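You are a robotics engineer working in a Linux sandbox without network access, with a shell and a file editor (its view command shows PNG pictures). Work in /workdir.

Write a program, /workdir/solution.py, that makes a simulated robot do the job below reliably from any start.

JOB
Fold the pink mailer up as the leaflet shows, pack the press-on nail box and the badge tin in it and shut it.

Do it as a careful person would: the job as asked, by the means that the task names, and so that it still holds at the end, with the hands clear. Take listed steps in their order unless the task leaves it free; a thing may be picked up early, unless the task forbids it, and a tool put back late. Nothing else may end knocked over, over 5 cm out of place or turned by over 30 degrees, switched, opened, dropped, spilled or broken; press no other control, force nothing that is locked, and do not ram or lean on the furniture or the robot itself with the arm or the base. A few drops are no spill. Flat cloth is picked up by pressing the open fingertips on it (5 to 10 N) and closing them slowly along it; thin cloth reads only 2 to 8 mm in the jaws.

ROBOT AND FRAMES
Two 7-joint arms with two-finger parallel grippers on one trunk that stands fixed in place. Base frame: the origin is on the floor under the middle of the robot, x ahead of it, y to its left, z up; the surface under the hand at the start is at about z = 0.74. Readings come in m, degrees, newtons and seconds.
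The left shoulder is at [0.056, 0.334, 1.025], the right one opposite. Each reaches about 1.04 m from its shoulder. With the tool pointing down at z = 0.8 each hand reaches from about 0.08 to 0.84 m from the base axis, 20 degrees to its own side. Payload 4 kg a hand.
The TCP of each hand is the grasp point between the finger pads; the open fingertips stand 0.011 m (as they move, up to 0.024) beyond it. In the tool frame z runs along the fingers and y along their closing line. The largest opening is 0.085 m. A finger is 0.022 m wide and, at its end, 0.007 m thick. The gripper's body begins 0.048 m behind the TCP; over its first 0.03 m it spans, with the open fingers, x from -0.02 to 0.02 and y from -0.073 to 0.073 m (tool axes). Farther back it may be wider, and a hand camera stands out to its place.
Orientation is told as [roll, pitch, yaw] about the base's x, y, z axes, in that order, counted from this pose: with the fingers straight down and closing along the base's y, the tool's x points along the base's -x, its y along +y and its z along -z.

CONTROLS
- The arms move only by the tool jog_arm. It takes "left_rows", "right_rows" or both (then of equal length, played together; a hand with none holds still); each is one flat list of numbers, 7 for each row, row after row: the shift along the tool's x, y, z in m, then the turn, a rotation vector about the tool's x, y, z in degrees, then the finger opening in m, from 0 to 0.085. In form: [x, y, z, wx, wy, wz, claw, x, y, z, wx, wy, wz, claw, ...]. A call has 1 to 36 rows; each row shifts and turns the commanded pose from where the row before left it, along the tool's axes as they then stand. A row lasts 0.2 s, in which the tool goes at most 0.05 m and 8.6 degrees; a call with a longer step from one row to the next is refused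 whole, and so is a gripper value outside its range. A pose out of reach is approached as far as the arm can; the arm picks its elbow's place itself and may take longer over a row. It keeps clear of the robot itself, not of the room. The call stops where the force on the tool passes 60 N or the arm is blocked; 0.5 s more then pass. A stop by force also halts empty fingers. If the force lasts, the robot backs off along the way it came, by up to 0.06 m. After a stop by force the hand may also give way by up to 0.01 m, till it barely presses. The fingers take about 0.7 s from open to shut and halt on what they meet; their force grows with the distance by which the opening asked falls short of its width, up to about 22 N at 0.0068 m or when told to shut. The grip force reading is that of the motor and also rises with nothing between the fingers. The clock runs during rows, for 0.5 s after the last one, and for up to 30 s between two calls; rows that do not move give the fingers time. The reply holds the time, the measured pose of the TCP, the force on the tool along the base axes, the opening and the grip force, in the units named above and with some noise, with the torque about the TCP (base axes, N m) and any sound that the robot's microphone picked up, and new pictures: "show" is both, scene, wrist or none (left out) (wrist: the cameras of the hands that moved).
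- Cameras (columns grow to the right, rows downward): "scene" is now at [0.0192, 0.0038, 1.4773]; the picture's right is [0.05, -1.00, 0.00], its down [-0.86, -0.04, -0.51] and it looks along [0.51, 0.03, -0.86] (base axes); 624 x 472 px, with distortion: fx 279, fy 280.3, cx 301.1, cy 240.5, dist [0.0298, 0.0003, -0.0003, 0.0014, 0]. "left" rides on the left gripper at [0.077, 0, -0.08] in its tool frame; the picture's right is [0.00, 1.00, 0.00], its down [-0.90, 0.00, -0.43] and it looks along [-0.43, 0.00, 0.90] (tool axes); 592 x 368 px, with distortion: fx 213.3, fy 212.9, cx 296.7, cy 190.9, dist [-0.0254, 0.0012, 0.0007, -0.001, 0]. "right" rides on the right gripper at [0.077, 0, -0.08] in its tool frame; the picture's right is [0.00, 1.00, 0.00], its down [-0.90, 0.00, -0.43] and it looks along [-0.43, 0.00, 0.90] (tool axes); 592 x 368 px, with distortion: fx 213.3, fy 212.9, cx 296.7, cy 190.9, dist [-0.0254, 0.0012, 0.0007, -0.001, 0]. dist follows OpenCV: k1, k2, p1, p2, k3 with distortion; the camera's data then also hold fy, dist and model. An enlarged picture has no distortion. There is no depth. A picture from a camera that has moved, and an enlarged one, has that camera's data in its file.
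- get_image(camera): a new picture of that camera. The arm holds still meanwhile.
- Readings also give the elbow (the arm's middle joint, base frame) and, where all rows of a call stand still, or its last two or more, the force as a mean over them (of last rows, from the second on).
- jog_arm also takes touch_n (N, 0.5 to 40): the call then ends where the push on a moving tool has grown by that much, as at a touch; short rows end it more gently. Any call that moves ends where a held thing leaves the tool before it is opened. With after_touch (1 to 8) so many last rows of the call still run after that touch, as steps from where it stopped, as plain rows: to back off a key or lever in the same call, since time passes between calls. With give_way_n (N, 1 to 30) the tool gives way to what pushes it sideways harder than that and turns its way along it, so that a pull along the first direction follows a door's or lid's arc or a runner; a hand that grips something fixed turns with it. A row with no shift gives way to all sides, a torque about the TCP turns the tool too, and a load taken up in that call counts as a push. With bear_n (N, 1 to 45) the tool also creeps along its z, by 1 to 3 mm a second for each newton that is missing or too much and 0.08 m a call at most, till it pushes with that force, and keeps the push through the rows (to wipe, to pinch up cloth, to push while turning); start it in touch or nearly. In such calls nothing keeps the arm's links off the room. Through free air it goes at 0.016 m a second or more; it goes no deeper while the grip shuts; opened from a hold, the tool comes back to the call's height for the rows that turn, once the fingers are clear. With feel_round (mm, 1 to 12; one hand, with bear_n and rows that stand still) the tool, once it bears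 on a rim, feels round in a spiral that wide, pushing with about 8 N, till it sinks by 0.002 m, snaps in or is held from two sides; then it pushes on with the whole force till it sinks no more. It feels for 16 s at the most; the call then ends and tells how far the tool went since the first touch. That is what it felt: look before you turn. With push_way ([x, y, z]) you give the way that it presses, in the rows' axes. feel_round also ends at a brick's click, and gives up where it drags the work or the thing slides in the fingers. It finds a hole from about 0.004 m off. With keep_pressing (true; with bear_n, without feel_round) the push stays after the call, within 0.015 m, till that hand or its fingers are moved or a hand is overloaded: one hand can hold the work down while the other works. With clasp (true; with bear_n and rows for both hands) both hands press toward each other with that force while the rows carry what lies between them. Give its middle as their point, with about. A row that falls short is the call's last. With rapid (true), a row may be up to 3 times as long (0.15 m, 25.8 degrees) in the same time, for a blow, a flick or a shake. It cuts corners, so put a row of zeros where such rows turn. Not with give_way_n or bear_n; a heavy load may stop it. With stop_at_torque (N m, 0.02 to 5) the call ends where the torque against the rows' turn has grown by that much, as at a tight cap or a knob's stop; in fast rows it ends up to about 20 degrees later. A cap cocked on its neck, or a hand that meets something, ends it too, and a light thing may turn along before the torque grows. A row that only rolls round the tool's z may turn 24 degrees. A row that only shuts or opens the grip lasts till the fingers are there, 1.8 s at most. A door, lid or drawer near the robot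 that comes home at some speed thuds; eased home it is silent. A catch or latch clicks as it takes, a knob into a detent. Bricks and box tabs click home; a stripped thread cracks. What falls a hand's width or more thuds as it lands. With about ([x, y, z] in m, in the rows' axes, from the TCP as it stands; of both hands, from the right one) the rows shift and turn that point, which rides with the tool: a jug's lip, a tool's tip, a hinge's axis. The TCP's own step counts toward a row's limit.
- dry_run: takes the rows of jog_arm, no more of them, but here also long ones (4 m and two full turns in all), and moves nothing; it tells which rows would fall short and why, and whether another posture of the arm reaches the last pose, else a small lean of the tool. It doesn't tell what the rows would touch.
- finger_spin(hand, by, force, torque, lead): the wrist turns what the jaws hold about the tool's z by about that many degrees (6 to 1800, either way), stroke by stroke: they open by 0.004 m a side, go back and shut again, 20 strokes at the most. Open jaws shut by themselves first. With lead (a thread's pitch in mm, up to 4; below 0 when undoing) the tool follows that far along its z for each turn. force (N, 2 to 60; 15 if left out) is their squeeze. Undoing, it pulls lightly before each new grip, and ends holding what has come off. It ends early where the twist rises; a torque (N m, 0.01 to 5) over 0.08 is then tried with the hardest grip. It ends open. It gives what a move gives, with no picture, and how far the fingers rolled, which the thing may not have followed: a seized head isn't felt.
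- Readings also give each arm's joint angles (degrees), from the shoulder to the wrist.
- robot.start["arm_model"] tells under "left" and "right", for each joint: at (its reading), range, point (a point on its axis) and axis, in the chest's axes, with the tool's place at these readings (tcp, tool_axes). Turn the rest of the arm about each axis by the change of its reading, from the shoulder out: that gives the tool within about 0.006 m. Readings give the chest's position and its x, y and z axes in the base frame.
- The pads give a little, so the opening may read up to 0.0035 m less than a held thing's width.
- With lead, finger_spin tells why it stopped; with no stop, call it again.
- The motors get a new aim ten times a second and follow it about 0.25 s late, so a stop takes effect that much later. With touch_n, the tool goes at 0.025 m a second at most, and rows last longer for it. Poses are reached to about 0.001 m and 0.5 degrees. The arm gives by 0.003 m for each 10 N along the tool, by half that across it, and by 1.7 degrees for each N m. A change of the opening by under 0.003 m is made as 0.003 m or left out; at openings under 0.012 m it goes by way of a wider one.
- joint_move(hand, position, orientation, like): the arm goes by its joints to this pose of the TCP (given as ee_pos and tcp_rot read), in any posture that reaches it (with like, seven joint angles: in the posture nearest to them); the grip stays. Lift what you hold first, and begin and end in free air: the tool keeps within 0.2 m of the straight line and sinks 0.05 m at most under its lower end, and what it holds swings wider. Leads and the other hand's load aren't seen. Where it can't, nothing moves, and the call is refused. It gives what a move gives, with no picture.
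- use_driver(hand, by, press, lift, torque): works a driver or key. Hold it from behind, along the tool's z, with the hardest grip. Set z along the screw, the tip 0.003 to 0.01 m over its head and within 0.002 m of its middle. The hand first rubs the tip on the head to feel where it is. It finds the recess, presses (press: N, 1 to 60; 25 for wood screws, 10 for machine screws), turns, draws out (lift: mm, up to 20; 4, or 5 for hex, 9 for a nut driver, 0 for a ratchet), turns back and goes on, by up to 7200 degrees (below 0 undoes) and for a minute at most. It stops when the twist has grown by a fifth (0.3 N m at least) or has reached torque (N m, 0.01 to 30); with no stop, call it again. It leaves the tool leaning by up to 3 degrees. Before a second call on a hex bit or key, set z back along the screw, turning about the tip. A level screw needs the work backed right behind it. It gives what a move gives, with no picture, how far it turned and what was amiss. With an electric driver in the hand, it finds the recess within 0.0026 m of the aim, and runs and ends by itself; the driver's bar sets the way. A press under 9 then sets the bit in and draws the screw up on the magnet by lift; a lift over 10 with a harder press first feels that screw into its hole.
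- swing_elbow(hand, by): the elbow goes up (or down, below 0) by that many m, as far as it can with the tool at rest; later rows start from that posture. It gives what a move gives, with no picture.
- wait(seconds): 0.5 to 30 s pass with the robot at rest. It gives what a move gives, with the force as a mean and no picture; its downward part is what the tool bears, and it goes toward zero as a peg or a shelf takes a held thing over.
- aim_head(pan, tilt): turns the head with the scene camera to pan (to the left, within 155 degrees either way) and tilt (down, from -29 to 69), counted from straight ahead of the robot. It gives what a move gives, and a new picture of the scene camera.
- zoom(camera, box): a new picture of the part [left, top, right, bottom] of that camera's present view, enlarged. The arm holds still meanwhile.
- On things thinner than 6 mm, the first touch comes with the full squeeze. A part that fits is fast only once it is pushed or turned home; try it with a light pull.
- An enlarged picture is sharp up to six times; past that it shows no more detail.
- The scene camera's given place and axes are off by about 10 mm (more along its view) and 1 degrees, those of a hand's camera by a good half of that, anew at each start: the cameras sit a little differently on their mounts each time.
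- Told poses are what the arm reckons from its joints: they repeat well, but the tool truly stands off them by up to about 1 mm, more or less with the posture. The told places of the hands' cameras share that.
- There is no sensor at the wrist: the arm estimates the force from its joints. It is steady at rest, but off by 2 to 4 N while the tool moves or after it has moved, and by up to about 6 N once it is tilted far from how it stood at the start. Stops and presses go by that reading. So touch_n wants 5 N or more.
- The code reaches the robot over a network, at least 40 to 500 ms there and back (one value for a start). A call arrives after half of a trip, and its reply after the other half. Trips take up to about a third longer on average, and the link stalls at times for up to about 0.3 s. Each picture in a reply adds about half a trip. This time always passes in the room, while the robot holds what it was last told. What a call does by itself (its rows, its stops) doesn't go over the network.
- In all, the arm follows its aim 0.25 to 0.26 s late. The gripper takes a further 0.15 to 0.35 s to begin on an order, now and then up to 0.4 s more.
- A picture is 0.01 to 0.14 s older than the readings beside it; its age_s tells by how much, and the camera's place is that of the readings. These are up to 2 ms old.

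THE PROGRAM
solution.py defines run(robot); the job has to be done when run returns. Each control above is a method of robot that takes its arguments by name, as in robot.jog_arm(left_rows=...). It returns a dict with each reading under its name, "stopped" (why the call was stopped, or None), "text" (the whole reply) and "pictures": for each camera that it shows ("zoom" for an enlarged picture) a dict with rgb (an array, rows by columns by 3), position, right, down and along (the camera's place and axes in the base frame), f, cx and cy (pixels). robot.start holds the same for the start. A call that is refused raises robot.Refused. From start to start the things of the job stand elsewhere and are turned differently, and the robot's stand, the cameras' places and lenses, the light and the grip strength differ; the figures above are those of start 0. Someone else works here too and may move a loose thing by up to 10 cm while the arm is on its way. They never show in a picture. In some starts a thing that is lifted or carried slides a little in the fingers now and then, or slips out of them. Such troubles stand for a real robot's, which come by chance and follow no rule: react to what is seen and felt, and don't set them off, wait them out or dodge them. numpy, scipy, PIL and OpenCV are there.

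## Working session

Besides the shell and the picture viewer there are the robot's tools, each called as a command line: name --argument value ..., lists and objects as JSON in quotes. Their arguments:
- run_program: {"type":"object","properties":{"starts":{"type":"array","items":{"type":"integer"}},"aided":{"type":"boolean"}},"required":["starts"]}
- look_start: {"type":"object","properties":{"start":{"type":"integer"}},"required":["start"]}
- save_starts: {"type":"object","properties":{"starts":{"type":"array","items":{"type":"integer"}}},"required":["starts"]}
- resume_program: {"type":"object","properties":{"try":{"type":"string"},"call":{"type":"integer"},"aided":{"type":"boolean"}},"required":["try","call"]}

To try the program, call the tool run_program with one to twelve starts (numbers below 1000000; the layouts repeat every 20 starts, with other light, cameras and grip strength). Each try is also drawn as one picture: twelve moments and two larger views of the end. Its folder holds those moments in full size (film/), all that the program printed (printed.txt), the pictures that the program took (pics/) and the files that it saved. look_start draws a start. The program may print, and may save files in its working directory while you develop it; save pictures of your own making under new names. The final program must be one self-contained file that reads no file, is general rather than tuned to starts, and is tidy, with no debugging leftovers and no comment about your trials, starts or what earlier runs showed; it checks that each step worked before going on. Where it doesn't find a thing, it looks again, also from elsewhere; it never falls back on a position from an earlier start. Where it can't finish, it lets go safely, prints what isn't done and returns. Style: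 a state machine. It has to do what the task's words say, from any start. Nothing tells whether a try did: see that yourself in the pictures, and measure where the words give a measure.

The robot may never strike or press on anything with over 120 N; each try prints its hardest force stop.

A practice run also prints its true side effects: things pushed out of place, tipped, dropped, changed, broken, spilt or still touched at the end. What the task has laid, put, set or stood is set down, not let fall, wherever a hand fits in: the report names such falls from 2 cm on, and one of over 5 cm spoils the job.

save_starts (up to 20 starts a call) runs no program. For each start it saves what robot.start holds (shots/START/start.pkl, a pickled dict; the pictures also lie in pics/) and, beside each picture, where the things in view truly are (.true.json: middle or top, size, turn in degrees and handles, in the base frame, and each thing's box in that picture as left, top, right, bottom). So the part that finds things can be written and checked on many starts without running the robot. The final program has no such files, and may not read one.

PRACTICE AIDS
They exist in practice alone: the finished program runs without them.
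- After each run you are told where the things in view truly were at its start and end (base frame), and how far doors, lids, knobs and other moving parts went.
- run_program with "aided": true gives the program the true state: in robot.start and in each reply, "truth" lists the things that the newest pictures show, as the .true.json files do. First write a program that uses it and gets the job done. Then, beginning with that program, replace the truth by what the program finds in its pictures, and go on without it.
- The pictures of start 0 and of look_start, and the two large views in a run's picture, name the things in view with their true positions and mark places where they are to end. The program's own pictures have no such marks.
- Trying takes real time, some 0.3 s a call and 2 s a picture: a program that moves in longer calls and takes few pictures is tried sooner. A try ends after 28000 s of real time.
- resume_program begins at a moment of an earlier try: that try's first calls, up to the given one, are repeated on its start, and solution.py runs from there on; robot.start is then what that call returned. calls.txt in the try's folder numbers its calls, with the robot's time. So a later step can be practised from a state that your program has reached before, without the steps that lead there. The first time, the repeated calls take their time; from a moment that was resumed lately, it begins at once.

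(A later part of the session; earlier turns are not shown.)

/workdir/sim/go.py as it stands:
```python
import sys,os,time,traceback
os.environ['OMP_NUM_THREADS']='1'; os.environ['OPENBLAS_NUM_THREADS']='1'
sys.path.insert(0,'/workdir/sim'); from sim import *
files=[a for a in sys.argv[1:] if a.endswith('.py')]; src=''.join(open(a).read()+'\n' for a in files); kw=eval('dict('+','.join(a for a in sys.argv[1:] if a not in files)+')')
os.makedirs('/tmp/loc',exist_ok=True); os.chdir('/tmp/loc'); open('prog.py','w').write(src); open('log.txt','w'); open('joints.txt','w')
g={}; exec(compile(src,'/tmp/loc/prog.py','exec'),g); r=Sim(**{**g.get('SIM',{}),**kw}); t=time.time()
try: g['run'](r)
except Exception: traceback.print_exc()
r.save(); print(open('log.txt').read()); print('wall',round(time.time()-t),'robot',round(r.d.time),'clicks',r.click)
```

```bash
cd /workdir; ls; ls dev sim tools; cat dev/lib.py; cat dev/st.py; cat dev/e11.py; cat dev/e12.py; cat tools/loc.sh tools/last.sh
```

```text
dev
pics
runs
shots
sim
solution.py
start0
tools
dev:
e1.py
e10.py
e11.py
e12.py
e2.py
e3.py
e4.py
e5.py
e6.py
e7.py
e8.py
e9.py
lib.py
st.py

sim:
clr.py
frames.pkl
go.py
kin.py
sim.py

tools:
geom0.py
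grip.py
last.sh
loc.sh
maps.py
marks.json
mont.py
rect.py
true_poses.json
import numpy as np, cv2, pickle
from scipy.spatial.transform import Rotation as Rot
from scipy.optimize import least_squares
import builtins
def print(*a):
    with open('log.txt','a') as f: builtins.print(*a,file=f)
np.set_printoptions(precision=4,suppress=True,linewidth=200)
DOWN=np.diag([-1.,1.,-1.])
def unit(v): v=np.asarray(v,float); return v/np.linalg.norm(v)
def rot(axis,deg): return Rot.from_rotvec(unit(axis)*np.radians(deg)).as_matrix()
def frame(p=(0,0,0),R=np.eye(3)):
    T=np.eye(4); T[:3,:3]=R; T[:3,3]=p; return T
def axes(z,x):
    z=unit(z); x=np.asarray(x,float); x=unit(x-z*(x@z)); return np.column_stack([x,np.cross(z,x),z])
def tip_len(o): return 0.011+np.sqrt(0.0575**2-(0.037-(0.085-o)/2)**2)-0.044
def rpy(R): return Rot.from_matrix(R@DOWN).as_euler('xyz',degrees=True)
X,Y,Z=np.eye(3)
inv=np.linalg.inv
class Bot:
    def __init__(s,robot):
        s.r=robot; s.last=robot.start; s.M=np.eye(4)
        s.cmd={h:s.meas(h) for h in('left','right')}
        s.o={h:float(np.clip(robot.start[h+'_opening'],0,0.085)) for h in s.cmd}
        for h in s.o:
            if s.o[h]<0.004: s.o[h]=0
        s.T={}; s.note(robot.start)
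    def note(s,r):
        if 'left_ee_pos' in r:
            s.last=r
            with open('joints.txt','a') as f: builtins.print(r['t'],*r['left_joint angles'],*r['right_joint angles'],file=f)
        for t in r.get('truth') or []: s.T[t['name'].replace('pink mailer ','')]=dict(t,t=s.last['t'])
        return r
    def meas(s,h): return frame(s.last[h+'_ee_pos'],Rot.from_euler('xyz',s.last[h+'_tcp_rot'],degrees=True).as_matrix()@DOWN)
    def rows(s,h,way,v=0.2,w=40):
        T=s.cmd[h]; o=s.o[h]; out=[]
        for W in way:
            if np.isscalar(W):
                o=W; out.append(([0]*6+[o],T,o)); continue
            o2=o
            if isinstance(W,tuple): W,o2=W
            W=s.M@W
            dp=W[:3,3]-T[:3,3]; rv=Rot.from_matrix(T[:3,:3].T@W[:3,:3]).as_rotvec(degrees=True)
            n=int(max(1,np.ceil(np.linalg.norm(dp)/(v*0.2)-1e-6),np.ceil(np.linalg.norm(rv)/(w*0.2)-1e-6)))
            for i in range(n):
                oo=o+(o2-o)*(i+1)/n
                row=[*(T[:3,:3].T@dp/n),*(rv/n),oo]
                T=frame(T[:3,3]+dp/n,T[:3,:3]@Rot.from_rotvec(rv/n,degrees=True).as_matrix())
                out.append((row,T,oo))
            o=o2
        return out
    def move(s,v=0.2,w=40,left=None,right=None,**kw):
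        import re
        P={h:s.rows(h,way,v,w) for h,way in(('left',left),('right',right)) if way is not None}
        n=max(map(len,P.values()))
        for h in P: P[h]+=[([0]*6+[P[h][-1][2]],*P[h][-1][1:])]*(n-len(P[h]))
        for i in range(0,n,36):
            r=s.note(s.r.jog_arm(**{h+'_rows':[float(x) for q in P[h][i:i+36] for x in q[0]] for h in P},**kw))
            for h in P: _,s.cmd[h],s.o[h]=P[h][i:i+36][-1]
            extra=[l for l in r['text'].split('\n') if not l.startswith(('t:','left_','right_','chest','head','left joints','right joints','stopped'))]
            if r['stopped'] or extra: print('   !!',r['stopped'],extra)
            if r['stopped'] or 'out of reach' in r['text']:
                for h in P: s.cmd[h]=s.meas(h)
                if r['stopped'] and 'left the tool' in r['stopped']:
                    k=i+int(re.search(r'row (\d+)',r['stopped'])[1])-1
                    return s.move(v,w,**{h:[(inv(s.M)@q[1],q[2]) for q in P[h][k:]] for h in P},**kw)
                break
        return r
    def go(s,h,way,**kw): return s.move(**{h:way},**kw)
    def jm(s,h,W,like=None):
        W=s.M@W
        kw={'like':[float(a) for a in like]} if like is not None else {}
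        s.note(s.r.joint_move(hand=h,position=W[:3,3].tolist(),orientation=rpy(W[:3,:3]).tolist(),**kw)); s.cmd[h]=s.meas(h)
    def here(s,h): return inv(s.M)@s.cmd[h]
    def st(s,h,tag=''):
        m=s.meas(h); L=inv(s.M)@m; o=s.last[h+'_opening']; Rm=s.M[:3,:3].T
        print(f"{tag} t={s.last['t']} {h} tip",np.round((L[:3,3]+L[:3,2]*tip_len(o))*1000,1),'err',np.round(Rm@(m[:3,3]-s.cmd[h][:3,3])*1000,1),np.round(Rm@Rot.from_matrix(m[:3,:3]@s.cmd[h][:3,:3].T).as_rotvec(degrees=True),1),'F',np.round(Rm@s.last[h+'_contact_force'],1),'o',o)
    def zoom_at(s,p=(0,0.03,0.03),half=0.25,cam='scene'):
        c=s.cam; P=(s.M@[*p,1])[:3]-c['position']; d=P@c['along']
        u=c['cx']+c['f']*(P@c['right'])/d; v=c['cy']+c['f']*(P@c['down'])/d; a=c['f']*half/d
        return s.note(s.r.zoom(camera=cam,box=[int(u-a),int(v-a*.75),int(u+a),int(v+a*.75)]))
    def head(s):
        p=s.M[:3,3]; r=s.note(s.r.aim_head(pan=float(np.degrees(np.arctan2(p[1],p[0]))),tilt=float(np.degrees(np.arctan2(1.477-p[2],np.hypot(p[0],p[1])))))); s.cam=r['pictures']['scene']
    def look(s,tag='',**kw):
        r=s.zoom_at(**kw); s.show(r,tag)
    def show(s,r,tag=''):
        ab=lambda n:''.join(w[0] for w in n.replace('pink mailer ','').split()).upper()
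        tr=r.get('truth') or []
        m=[t for t in tr if t['name']=='pink mailer']
        print('LOOK',tag,s.last['t'],' '.join(sorted(f"{ab(t['name'])}={t['now']:.0f}" for t in tr if abs(t.get('now',0))>1.5)),*['|%.0f %.0f %.0f y%.1f t%.0f'%(*(inv(s.M)@[*t['centre'],1])[:3]*1000,t['yaw'],t['tilt']) for t in m])
        if type(s.r).__name__=='Sim': s.r.snap(tag); print('     hits',s.r.say())
def tip(p,R,o=0.,off=(0,0,0)):
    return frame(np.asarray(p,float)-R@(np.array([0,0,tip_len(o)])+off),R)
POSES= [[0.47366, 0.16138, -1.46145], [0.38953, -0.05818, -1.38321], [0.44496, -0.06879, -1.75786], [0.54366, 0.03646, 1.85815], [0.39904, 0.09442, -1.22012], [0.5105, 0.09114, -0.88785], [0.48295, -0.01328, -1.72497], [0.47351, 0.15977, -1.64499], [0.43042, 0.04389, -1.38677], [0.48027, 0.10489, 0.6057], [0.42998, 0.0208, -1.73096], [0.5346, -0.08961, -2.22926], [0.61038, 0.08403, 1.84783], [0.4509, -0.10596, -1.50722], [0.41539, -0.12026, -1.36386], [0.47519, 0.03215, -1.39182], [0.65477, 0.04363, 1.89343], [0.4926, -0.02657, -1.03806], [0.38556, 0.05298, -0.88804], [0.48867, -0.0802, -1.40579]]
def true_frame(k): p=POSES[k]; return frame([p[0],p[1],0.74],rot(Z,np.degrees(p[2])))

MARKS={' c': [0.0, 2e-05], 'left inner wall c': [-0.18628, 3e-05], 'left inner wall p': [-0.1581, -0.0], 'left inner wall h': [-0.20717, -6e-05], 'left wall top c': [-0.15479, 1e-05], 'left wall top p': [-0.15131, -0.00011], 'left back ear c': [-0.11242, 0.07912], 'left back ear p': [-0.08987, 0.08116], 'left back ear h': [-0.12942, 0.07528], 'left outer wall c': [-0.12252, -8e-05], 'left outer wall p': [-0.09323, -3e-05], 'left lid wing c': [-0.10313, 0.15979], 'left lid wing p': [-0.08197, 0.15779], 'left lid wing h': [-0.12296, 0.16993], 'left front ear c': [-0.11242, -0.07912], 'left front ear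 p': [-0.08987, -0.08135], 'left front ear h': [-0.12937, -0.07529], 'right front ear c': [0.11242, -0.07912], 'right front ear p': [0.08987, -0.08135], 'right front ear h': [0.12937, -0.07529], 'back wall c': [0.0, 0.08071], 'back wall p': [0.0, 0.05142], 'right inner wall c': [0.18628, 3e-05], 'right inner wall p': [0.1581, -0.0], 'right inner wall h': [0.20717, -6e-05], 'right wall top c': [0.15479, 1e-05], 'right wall top p': [0.15131, -0.00011], 'right outer wall c': [0.12252, -8e-05], 'right outer wall p': [0.09323, -3e-05], 'lid c': [0.0, 0.1594], 'lid p': [0.0, 0.10952], 'right back ear c': [0.11242, 0.07912], 'right back ear p': [0.08987, 0.08116], 'right back ear h': [0.12942, 0.07528], 'right lid wing c': [0.10313, 0.15979], 'right lid wing p': [0.08197, 0.15779], 'right lid wing h': [0.12296, 0.16993], 'front wall c': [0.0, -0.08043], 'front wall p': [0.0, -0.05155], 'tuck flap c': [0.0, 0.2347], 'tuck flap p': [0.0, 0.20942], 'tuck flap h': [0.0, 0.25188]}
def relocate(b,r,flat=False):
    P={}
    for t in r['truth']:
        n=t['name'][12:]
        if t['name']=='pink mailer': P[' c']=t['centre']
        elif 'pivot' in t and (flat or n in('front wall','back wall','left outer wall','right outer wall')): P[n+' p']=t['pivot']
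    if len(P)<3: print('relocate: too few',list(P)); return
    f=lambda p:np.concatenate([rot(Z,p[2])[:2,:2]@MARKS[k]+p[:2]-v[:2] for k,v in P.items()])
    p=least_squares(f,[*b.M[:2,3],np.degrees(np.arctan2(b.M[1,0],b.M[0,0]))]).x
    b.M=frame([p[0],p[1],0.74],rot(Z,p[2])); print('mailer at',p,len(P))
MM=1e-3
HAND={-1:'left',1:'right'}
def V(*a): return np.array(a,float)
def tool(lu=0,lv=0,cam=-Y): return axes(-V(np.tan(np.radians(lu)),np.tan(np.radians(lv)),1),cam)
def at(p,R,o=0.):
    """fingertip centre at p (mm), opening o (mm)"""
    return frame(np.asarray(p,float)*MM-R[:,2]*tip_len(o*MM),R),o*MM
def reach(R,n,o=0.): return 11*abs(R[:,0]@n)+(7+o/2)*abs(R[:,1]@n)
def touch(p,n,R,o=0.): return at(p-n*reach(R,n,o),R,o)
def shift(w,d): return frame(np.asarray(d,float)*MM)@w[0],w[1]
def hold(b,s,p,R,o=0.,depth=17,via=()):
    w=touch(V(*p),-Z,R,o)
    b.go(HAND[s],[*via,shift(w,[0,0,70]),shift(w,[0,0,6])]); b.go(HAND[s],[shift(w,[0,0,-depth])],v=0.04); b.st(HAND[s],'hold')
    return shift(w,[0,0,70])
class Flap:
    def __init__(s,hinge,e,r,cam,o=46):
        s.c=V(*hinge,1.4); s.e=e; s.t=np.cross(Z,e); s.r=r; s.R0=axes(-Z,cam); s.o=o
    def pose(s,p,along=0,up=0,yaw=0,roll=0,lean=0):
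        Q=rot(Z,yaw)@rot(s.t,lean)@rot(s.e,roll)
        return at(p+s.t*along-Q@(-11*s.e+s.t*along+Z*up),Q@s.R0,s.o)
    def point(s,a,r): return s.c+rot(s.t,-a)@(s.e*r-1.4*Z)
    def prise(s,pre,h):
        D=s.o/2+7; roll=np.degrees(np.arcsin(h/2/D)); E=s.point(0,s.r-pre)
        return [s.pose(E,D,yaw=3),s.pose(E+Z*(h+.5),D,yaw=3,roll=roll),s.pose(E+Z*(h+.5),-D,h,yaw=-3,roll=roll),s.pose(E+Z*(h+1.5),-D,h,yaw=-3),s.pose(E+Z*(h+2),0,h)]
    def push(s,a,d,lean,pre=0):
        if a+lean<90: return s.pose(s.point(a,s.r-pre),0,d,lean=lean)
        return s.pose(s.point(a,s.r-d),lean=lean)
def lift(b,s,F,pre,h,via=(),pic=None):
    H=HAND[s]; w=F.prise(pre,h); out=shift(w[0],F.e*(pre+4))
    b.go(H,[*via,shift(out,[0,0,70]),shift(out,[0,0,6])]); b.go(H,[out,w[0]],v=0.02); b.st(H,'pre')
    b.go(H,w[1:2],v=0.02,w=15); b.st(H,'A'); pic('A')
    b.go(H,w[2:],v=0.02,w=15); b.st(H,'B'); pic('B')
PARK={s:at(V(s*260,-20,200),tool(s*20)) for s in(-1,1)}
def front(b):
    pic=lambda t:b.look(t,p=(0,-0.02,0.02),half=0.2)
    up=hold(b,1,(0,20,2.8),tool(0,33,Y),80,depth=19)
    F=Flap((0,-51.5),-Y,57.8,-Y); lift(b,-1,F,5,4,pic=pic)
    b.go('left',[F.push(*q) for q in[(10,4,8,4.5),(16,4,20,4),(25,4,25,3),(35,5,25,2)]],v=0.04,w=20); b.st('left'); pic('35')
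    way=[F.push(a,np.interp(a,[35,65],[5,12]),np.interp(a,[65,110],[25,10])) for a in range(45,146,10)]
    b.go('left',way,v=0.06); b.note(b.r.wait(seconds=5)); b.st('left'); pic('145')
    b.go('left',way[:2:-1]+[shift(way[3],[0,-10,0]),shift(way[3],[0,-10,50])]); pic('rel')
    b.move(left=[PARK[-1]],right=[shift(up,[0,10,0])])
def wait(b,t): b.note(b.r.wait(seconds=t))
def back(b):
    pic=lambda t:b.look(t,p=(0,0.1,0.05),half=0.25)
    up=hold(b,1,(118,-12,2.8),tool(60,0,-X))
    F=Flap((15,51.5),Y,209.8,-Y,o=56); lift(b,-1,F,3,20,pic=pic)
    e=lambda a:F.push(a,np.interp(a,[8,30,75,85,100,130],[20,15,12,18,30,100]),0,np.interp(a,[8,20],[2.5,1]))
    for A in(20,50,80):
        b.go('left',[e(a) for a in range(max(10,A-25),A+1,5)],v=0.08); b.st('left'); pic(str(A))
    way=[e(a) for a in range(85,146,5)]
    b.go('left',way,v=0.08); wait(b,5); b.st('left'); pic('145')
    b.go('left',way[::-1]+[shift(way[0],[0,30,10]),shift(way[0],[0,30,50])]); pic('rel')
    b.move(left=[shift(way[0],[-220,30,50]),PARK[-1]],right=[up]); pic('free')
def earwall(a): return 82+(np.interp(a,[0,15,60,90,160],[0,12,6,0,-13]))
def earpose(s,t,a,R,r=36,z=24):
    G=rot(X,t*(earwall(a)-90))@rot(Z,-s*t*a); n=G@(-t*Y)
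    return touch(V(s*90,t*51.5,1.4)+G@V(s*r,0,z)-1.4*n,n,R)
def inhold(b,s):
    return hold(b,s,(s*65,-3,2.8),tool(s*28,-8,-s*X),via=[at(V(s*140,-20,110),tool(s*30,-8,-s*X))])
def ears(b,s):
    pic=lambda t:b.look(t,p=(s*0.05,0.0,0.03),half=0.2); H=HAND[s]
    for t in(-1,1):
        R=tool(s*45,-10,rot(Z,-s*60)@-Y) if t>0 else tool(s*15,-5,-Y)
        way=[earpose(s,t,a,R) for a in(-20,0,20,40,60,80,100,120,140,160)]
        b.go(H,[shift(way[0],[s*60,0,50]),shift(way[0],[s*40,0,5]),way[0]]); b.go(H,way[:6],v=0.06); b.st(H); pic('80')
        b.go(H,way[6:],v=0.06); wait(b,4); b.st(H); pic('160')
        out=earpose(s,t,60,R,40)
        b.go(H,[earpose(s,t,a,R) for a in(140,120,100,80)]+[out,shift(out,[s*40,0,50])],v=0.1); pic('rel')
def side(b,s):
    pic=lambda t:b.look(t,p=(s*0.08,0.0,0.03),half=0.2); H=HAND[s]
    F=Flap((s*93.2,0),s*X,120.1,-s*X,o=46); lift(b,s,F,3.5,12,pic=pic)
    e=lambda a,d,lean,pre=0:shift(F.push(a,d,lean,pre),[0,0,0])
    b.go(H,[e(*q) for q in[(12,12,15,2.5),(18,12,30,2),(25,12,40,1),(40,15,45,0),(50,18,45,0)]],v=0.05,w=25); b.st(H); pic('50')
    way=[e(*q) for q in[(60,30,45),(70,70,45),(80,78,45),(93,78,45)]]
    b.go(H,way,v=0.06); wait(b,3); b.st(H); pic('93')
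    b.go(H,[e(70,78,45),e(45,78,55),shift(e(45,78,55),[s*60,0,0])],v=0.1); pic('rel')
def rollpose(s,u,z,lean,o):
    """inner finger's inner tip edge at (u,z)"""
    R=tool(s*lean,-8,-Y); return at(V(s*u,-5,z)+R[:,1]*np.sign(R[0,1])*s*o/2,R,o)
def roll(b,s):
    pic=lambda t:b.look(t,p=(s*0.08,0.0,0.03),half=0.15); H=HAND[s]; w=lambda *q:rollpose(s,*q)
    b.go(H,[w(220,110,20,45),w(195,75,20,45)])
    b.go(H,[w(170,72,20,45),w(140,85,20,45),w(105,100,20,45),w(80,97,20,45),w(62,85,20,45),w(50,62,20,50)],v=0.06); b.st(H); pic('flat')
    b.go(H,[w(52,42,12,46),w(62,28,5,36)],v=0.04); b.st(H); pic('down')
    b.go(H,[w(72,24,0,23),w(80,22,0,15)],v=0.02); b.st(H); pic('near')
    b.go(H,[w(86,22,0,8),0.008,0.008],v=0.02); b.st(H); pic('shut')
    b.go(H,[w(78,22,0,24),w(78,75,0,24)],v=0.08); pic('free')
def leave(b,s,up): b.move(**{HAND[s]:[PARK[s]],HAND[-s]:[up,shift(up,[-s*100,0,40])]})
def carry(b,x):
    w=lambda z,o:at(V(30,-51.5-z*0.14,z),tool(0,-8,-X),o)
    b.go('right',[w(110,30),w(75,30),w(25,30),0.]); b.st('right')
    b.M=frame([x,0,0.74],rot(Z,-90)); b.go('right',[w(25,0)],v=0.08); b.go('right',[w(25,30),0.03,w(110,30)]); b.head(); relocate(b,b.zoom_at())
def ends(b):
    up=inhold(b,1); ears(b,-1); leave(b,-1,up)
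    up=inhold(b,-1); ears(b,1); side(b,1); leave(b,1,up)
    up=inhold(b,1); side(b,-1); roll(b,-1)
    b.move(left=[rollpose(-1,78,25,0,24),rollpose(-1,90,25,0,0)],right=[up,PARK[1]]); b.go('left',[rollpose(-1,90,21,0,0)]); b.st('left')
    roll(b,1); b.move(left=[rollpose(-1,78,25,0,24),rollpose(-1,78,90,0,24),PARK[-1]],right=[PARK[1]]); b.look('done',half=0.2)
def begin(robot,k):
    b=Bot(robot); b.M=true_frame(k)
    if type(robot).__name__=='Sim': b.M=robot.start['M']@frame([0,0,-0.0014])
    b.move(left=[PARK[-1]],right=[at(V(260,0,200),tool(30,0,Y-X))]); b.head()
    return b
SIM=dict(pose=(0.3473,0.0028,np.radians(-88.172)))
def run(robot):
    b=Bot(robot)
    if type(robot).__name__=='Sim':
        b.move(left=[(frame([0.4,0.3,0.95],DOWN),0.)],right=[frame([0.45,-0.1,0.9],rot(Z,-90)@DOWN)])
    b.M=frame([0.3473,0.0028,0.74],rot(Z,-88.172)); b.head(); front(b); back(b); carry(b,0.45); ends(b)
SIM=dict(pose=(0.45,0.0,np.radians(-90)),folds=dict(FW=82,BW=82))
def run(robot):
    b=begin(robot,8); end(b,-1)
cd /workdir; python sim/go.py dev/lib.py dev/st.py "$@" | grep -v "^ t=" | sed -E 's/(B|ROW)\/[lr]_[ab]pad:[0-9]+ ?//g' | grep -v "hits *$" | cut -c1-180
cd /workdir; d=$(ls -d runs/* | tail -1); echo $d $(date +%T); cat $d/log.txt; tail -5 $d/printed.txt
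```

View /workdir/start0/pics/000_scene.png

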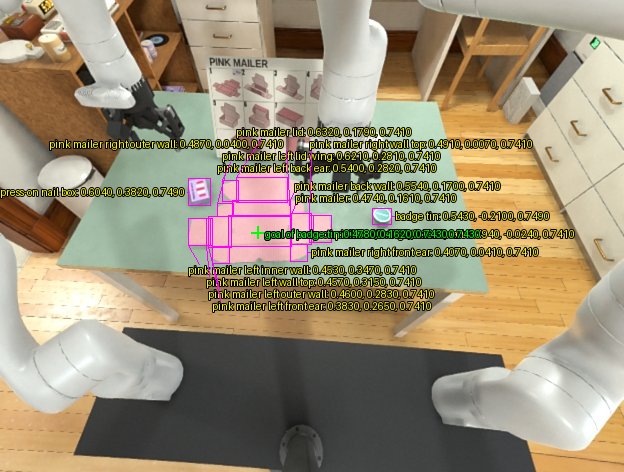

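```bash
cd /workdir; sed -i 's/end(b,-1)/ends(b)/' dev/e12.py; time sh tools/loc.sh dev/e12.py; ls pics | head -50
```

```text
hold t=8.3 right tip [65.  -3.1  8.2] err [ 0.   0.  16.3] [-0.2  0.1  0. ] F [ 0.1  0.4 36. ] o 0.0002
LOOK 80 13.3 BW=81 FW=83 LFE=84 |0 0 1 y-90.0 t0
     hits LFE/l_bpad:2 RFE/r_bcoupler:1 LFE/l_bback:2
LOOK 160 19.2 BW=81 FW=70 LFE=160 |0 0 1 y-90.0 t0
     hits LFE/l_bback:3 RFE/r_bcoupler:1 LFE/l_bpad:2
LOOK rel 21.5 BW=81 FW=82 LFE=93 |0 0 1 y-90.0 t0
     hits LFE/l_bpad:3 LFE/l_bback:2
LOOK 80 26.7 BW=90 FW=82 LBE=77 LFE=93 |0 -0 1 y-90.0 t0
     hits LBE/l_aback:2 LBE/l_apad:2 LBE/l_bpad:2
LOOK 160 32.6 BW=67 FW=82 LBE=156 LFE=93 |0 0 1 y-90.0 t0
     hits LBE/l_bpad:3 LLW/l_bcoupler:2 LBE/l_bback:2
LOOK rel 34.9 BW=81 FW=82 LBE=90 LFE=93 |0 0 1 y-90.0 t0
     hits LBE/l_bpad:2
   !! force []
hold t=41.6 left tip [-66.9   2.4  20.3] err [0. 0. 0.] [0. 0. 0.] F [-0.5  0.3  2.1] o 0.0002
LOOK 80 48.0 BW=81 FW=92 LBE=90 LFE=97 |-11 18 1 y-77.2 t0
     hits LFE/l_acoupler:52 LFE/l_apad:7 B/LFE:6 RFE/r_apad:1
LOOK 160 53.9 BW=81 FW=91 LBE=90 LFE=98 |-13 21 1 y-75.6 t0
     hits LFE/l_acoupler:2 RFE/r_apad:1 FW/r_apad:1
LOOK rel 56.2 BW=81 FW=91 LBE=90 LFE=98 |-13 21 1 y-75.6 t0
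     hits LFE/l_acoupler:2
LOOK 80 61.4 BW=81 FW=91 LBE=90 LFE=98 RFE=-2 |-12 20 1 y-76.1 t0
     hits LFE/l_acoupler:2 LFE/l_apad:1 RFE/r_bback:1
LOOK 160 67.3 BW=81 FW=92 LBE=90 LFE=105 RFE=22 |-19 18 1 y-74.9 t0
     hits LFE/l_acoupler:3 LFE/l_apad:1 RFE/r_bback:1 RFE/r_bcoupler:8 B/LFE:3
LOOK rel 69.6 BW=81 FW=85 LBE=90 LFE=103 RFE=7 |-18 17 1 y-75.8 t0
     hits B/LFE:2 LFE/l_acoupler:3 RFE/r_bcoupler:6 RFE/r_bback:1
pre t=73.4 right tip [222.4   0.6  -0.2] err [0. 0. 0.] [ 0. -0. -0.] F [0. 0. 0.] o 0.0444
A t=74.7 right tip [222.3   1.3   6.3] err [0. 0. 0.] [-0. -0.  0.] F [0. 0. 0.] o 0.0444
LOOK A 74.7 BW=81 FW=85 LBE=90 LFE=103 RFE=7 |-18 17 1 y-75.8 t0
     hits LFE/l_acoupler:1
B t=76.6 right tip [220.8  -0.    1.8] err [ 0. -0.  0.] [ 0. -0. -0.] F [0. 0. 0.] o 0.0444
LOOK B 76.6 BW=81 FW=85 LBE=90 LFE=103 RFE=7 |-18 17 1 y-75.8 t0
     hits LFE/l_acoupler:1
LOOK 50 79.7 BW=81 FW=85 LBE=90 LFE=103 RFE=7 |-18 17 1 y-75.8 t0
     hits LFE/l_acoupler:1
LOOK 93 84.8 BW=81 FW=85 LBE=90 LFE=103 RFE=7 |-18 17 1 y-75.8 t0
     hits LFE/l_acoupler:1
LOOK rel 86.5 BW=81 FW=85 LBE=90 LFE=103 RFE=7 |-18 17 1 y-75.8 t0
     hits LFE/l_acoupler:1
   !! force []
hold t=94.0 right tip [68.7 -6.4 25.5] err [0. 0. 0.] [0. 0. 0.] F [-0.1  0.   2.4] o 0.0002
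pre t=97.0 left tip [-223.7   -1.     2. ] err [-1.3 -0.3  2.3] [-0.2  0.1 -0.1] F [-3.5 -0.1  7.1] o 0.0446
A t=98.3 left tip [-222.1   -1.4    5.5] err [ 0.2 -0.2 -0.7] [ 0.1 -0.   0. ] F [-0.1  0.1  0.5] o 0.0444
LOOK A 98.3 BW=76 FW=73 LBE=90 LFE=93 RFE=5 |-19 10 2 y-72.5 t1
     hits FW/r_bback:10 RFE/r_bknuckle:57 RFE/r_bback:2 RBE/ROW:9 LLW/l_cam:0 LIW/l_apad:3 l_bpad/table:2
B t=100.2 left tip [-221.3   -0.2    2.4] err [-0.5 -0.1  0.6] [-0.1  0.  -0. ] F [-1.7  0.3  3.5] o 0.0445
LOOK B 100.2 BW=81 FW=73 LBE=90 LFE=93 RFE=4 |-20 8 2 y-71.1 t0
     hits l_bpad/table:2 FW/r_bback:1 RFE/r_bknuckle:3 LLW/l_cam:0 LIW/l_apad:2
LOOK 50 103.3 BW=81 FW=73 LBE=90 LFE=93 RFE=5 |-20 8 2 y-71.0 t0
     hits RFE/r_bknuckle:3 LIW/l_apad:2
LOOK 93 108.4 BW=84 FW=75 LBE=118 LFE=100 RFE=11 ROW=2 |-15 21 5 y-78.6 t2
     hits RFE/r_bknuckle:4 RFE/r_bback:1 LLW/l_bpad:1 FW/r_bback:4 LLW/l_bknuckle:2 LBE/l_bpad:3 LLW/l_bcoupler:1
LOOK rel 110.1 BW=81 FW=74 LBE=90 LFE=93 RFE=5 |-18 12 2 y-74.1 t0
     hits FW/r_bback:4 RFE/r_bknuckle:4 LBE/l_bpad:1 RFE/r_bback:1
LOOK flat 117.7 BW=84 FW=74 LBE=92 LFE=93 RFE=6 |-18 13 1 y-74.2 t0
     hits RFE/r_bknuckle:4 RFE/r_bback:1 LBE/l_aback:3 LBE/l_apad:1
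LOOK down 119.0 BW=93 FW=74 LBE=92 LFE=92 RFE=7 |-17 16 1 y-75.9 t0
     hits FW/r_bback:1 RFE/r_bknuckle:4 RFE/r_bback:1 LBE/l_aback:19 LBE/l_apad:8 B/LBE:7 LFE/l_apad:5
LOOK near 120.1 BW=93 FW=74 LBE=95 LFE=94 RFE=7 |-17 16 1 y-75.9 t0
     hits B/LBE:7 FW/r_bback:1 LFE/l_apad:10 RFE/r_bknuckle:4 RFE/r_bback:1 LBE/l_aback:23 LBE/l_apad:8
LOOK shut 121.2 BW=93 FW=74 LBE=96 LFE=95 RFE=7 |-17 16 1 y-75.9 t0
     hits B/LBE:8 FW/r_bback:1 LFE/l_apad:10 RFE/r_bknuckle:4 RFE/r_bback:1 LBE/l_aback:25 LBE/l_apad:4
LOOK free 122.7 BW=81 FW=74 LBE=90 LFE=93 RFE=6 |-18 14 2 y-75.0 t0
     hits B/LBE:7 FW/r_bback:2 LFE/l_apad:9 RFE/r_bknuckle:4 LBE/l_aback:25 LBE/l_apad:3
LOOK flat 132.1 BW=93 FW=76 LBE=102 LFE=107 RFE=7 |-18 13 1 y-77.5 t0
     hits RFE/r_bknuckle:0 RFE/r_bback:1 LBE/l_apad:33 LFE/l_apad:21 B/LBE:18 LFE/l_bpad:4 LBE/l_aback:25
LOOK down 133.4 BW=93 FW=76 LBE=102 LFE=107 RFE=2 |-18 13 1 y-77.5 t0
     hits B/LBE:10 LFE/l_apad:13 LBE/l_aback:24 RFE/r_bpad:1
LOOK near 134.5 BW=93 FW=75 LBE=102 LFE=107 RFE=4 |-18 13 1 y-77.5 t0
     hits B/LBE:10 LFE/l_apad:13 LBE/l_aback:24 RFE/r_bpad:3
LOOK shut 135.6 BW=93 FW=75 LBE=102 LFE=106 RFE=5 |-18 13 1 y-77.5 t0
     hits B/LBE:10 LFE/l_apad:12 LBE/l_aback:24 RFE/r_bpad:2
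LOOK free 137.1 BW=93 FW=74 LBE=102 LFE=106 RFE=7 |-18 13 1 y-77.6 t0
     hits B/LBE:11 LFE/l_apad:12 LBE/l_aback:24 RFE/r_bpad:2
LOOK done 139.4 BW=81 FW=82 LBE=90 LFE=93 RFE=7 |-18 12 1 y-77.2 t0
     hits B/LBE:11 LFE/l_apad:15 LBE/l_aback:23

wall 14 robot 139 clicks set()
all0.png
all1.png
m.png
m1.png
real	0m14.738s
user	0m14.639s
sys	0m0.061s
```

```bash
cd /workdir/sim; python sim.py [5,6] 4 0,89,0.15 -30,30,0.15 0,0,0.15 -90,0,0.15
```

```text
(no output)
```

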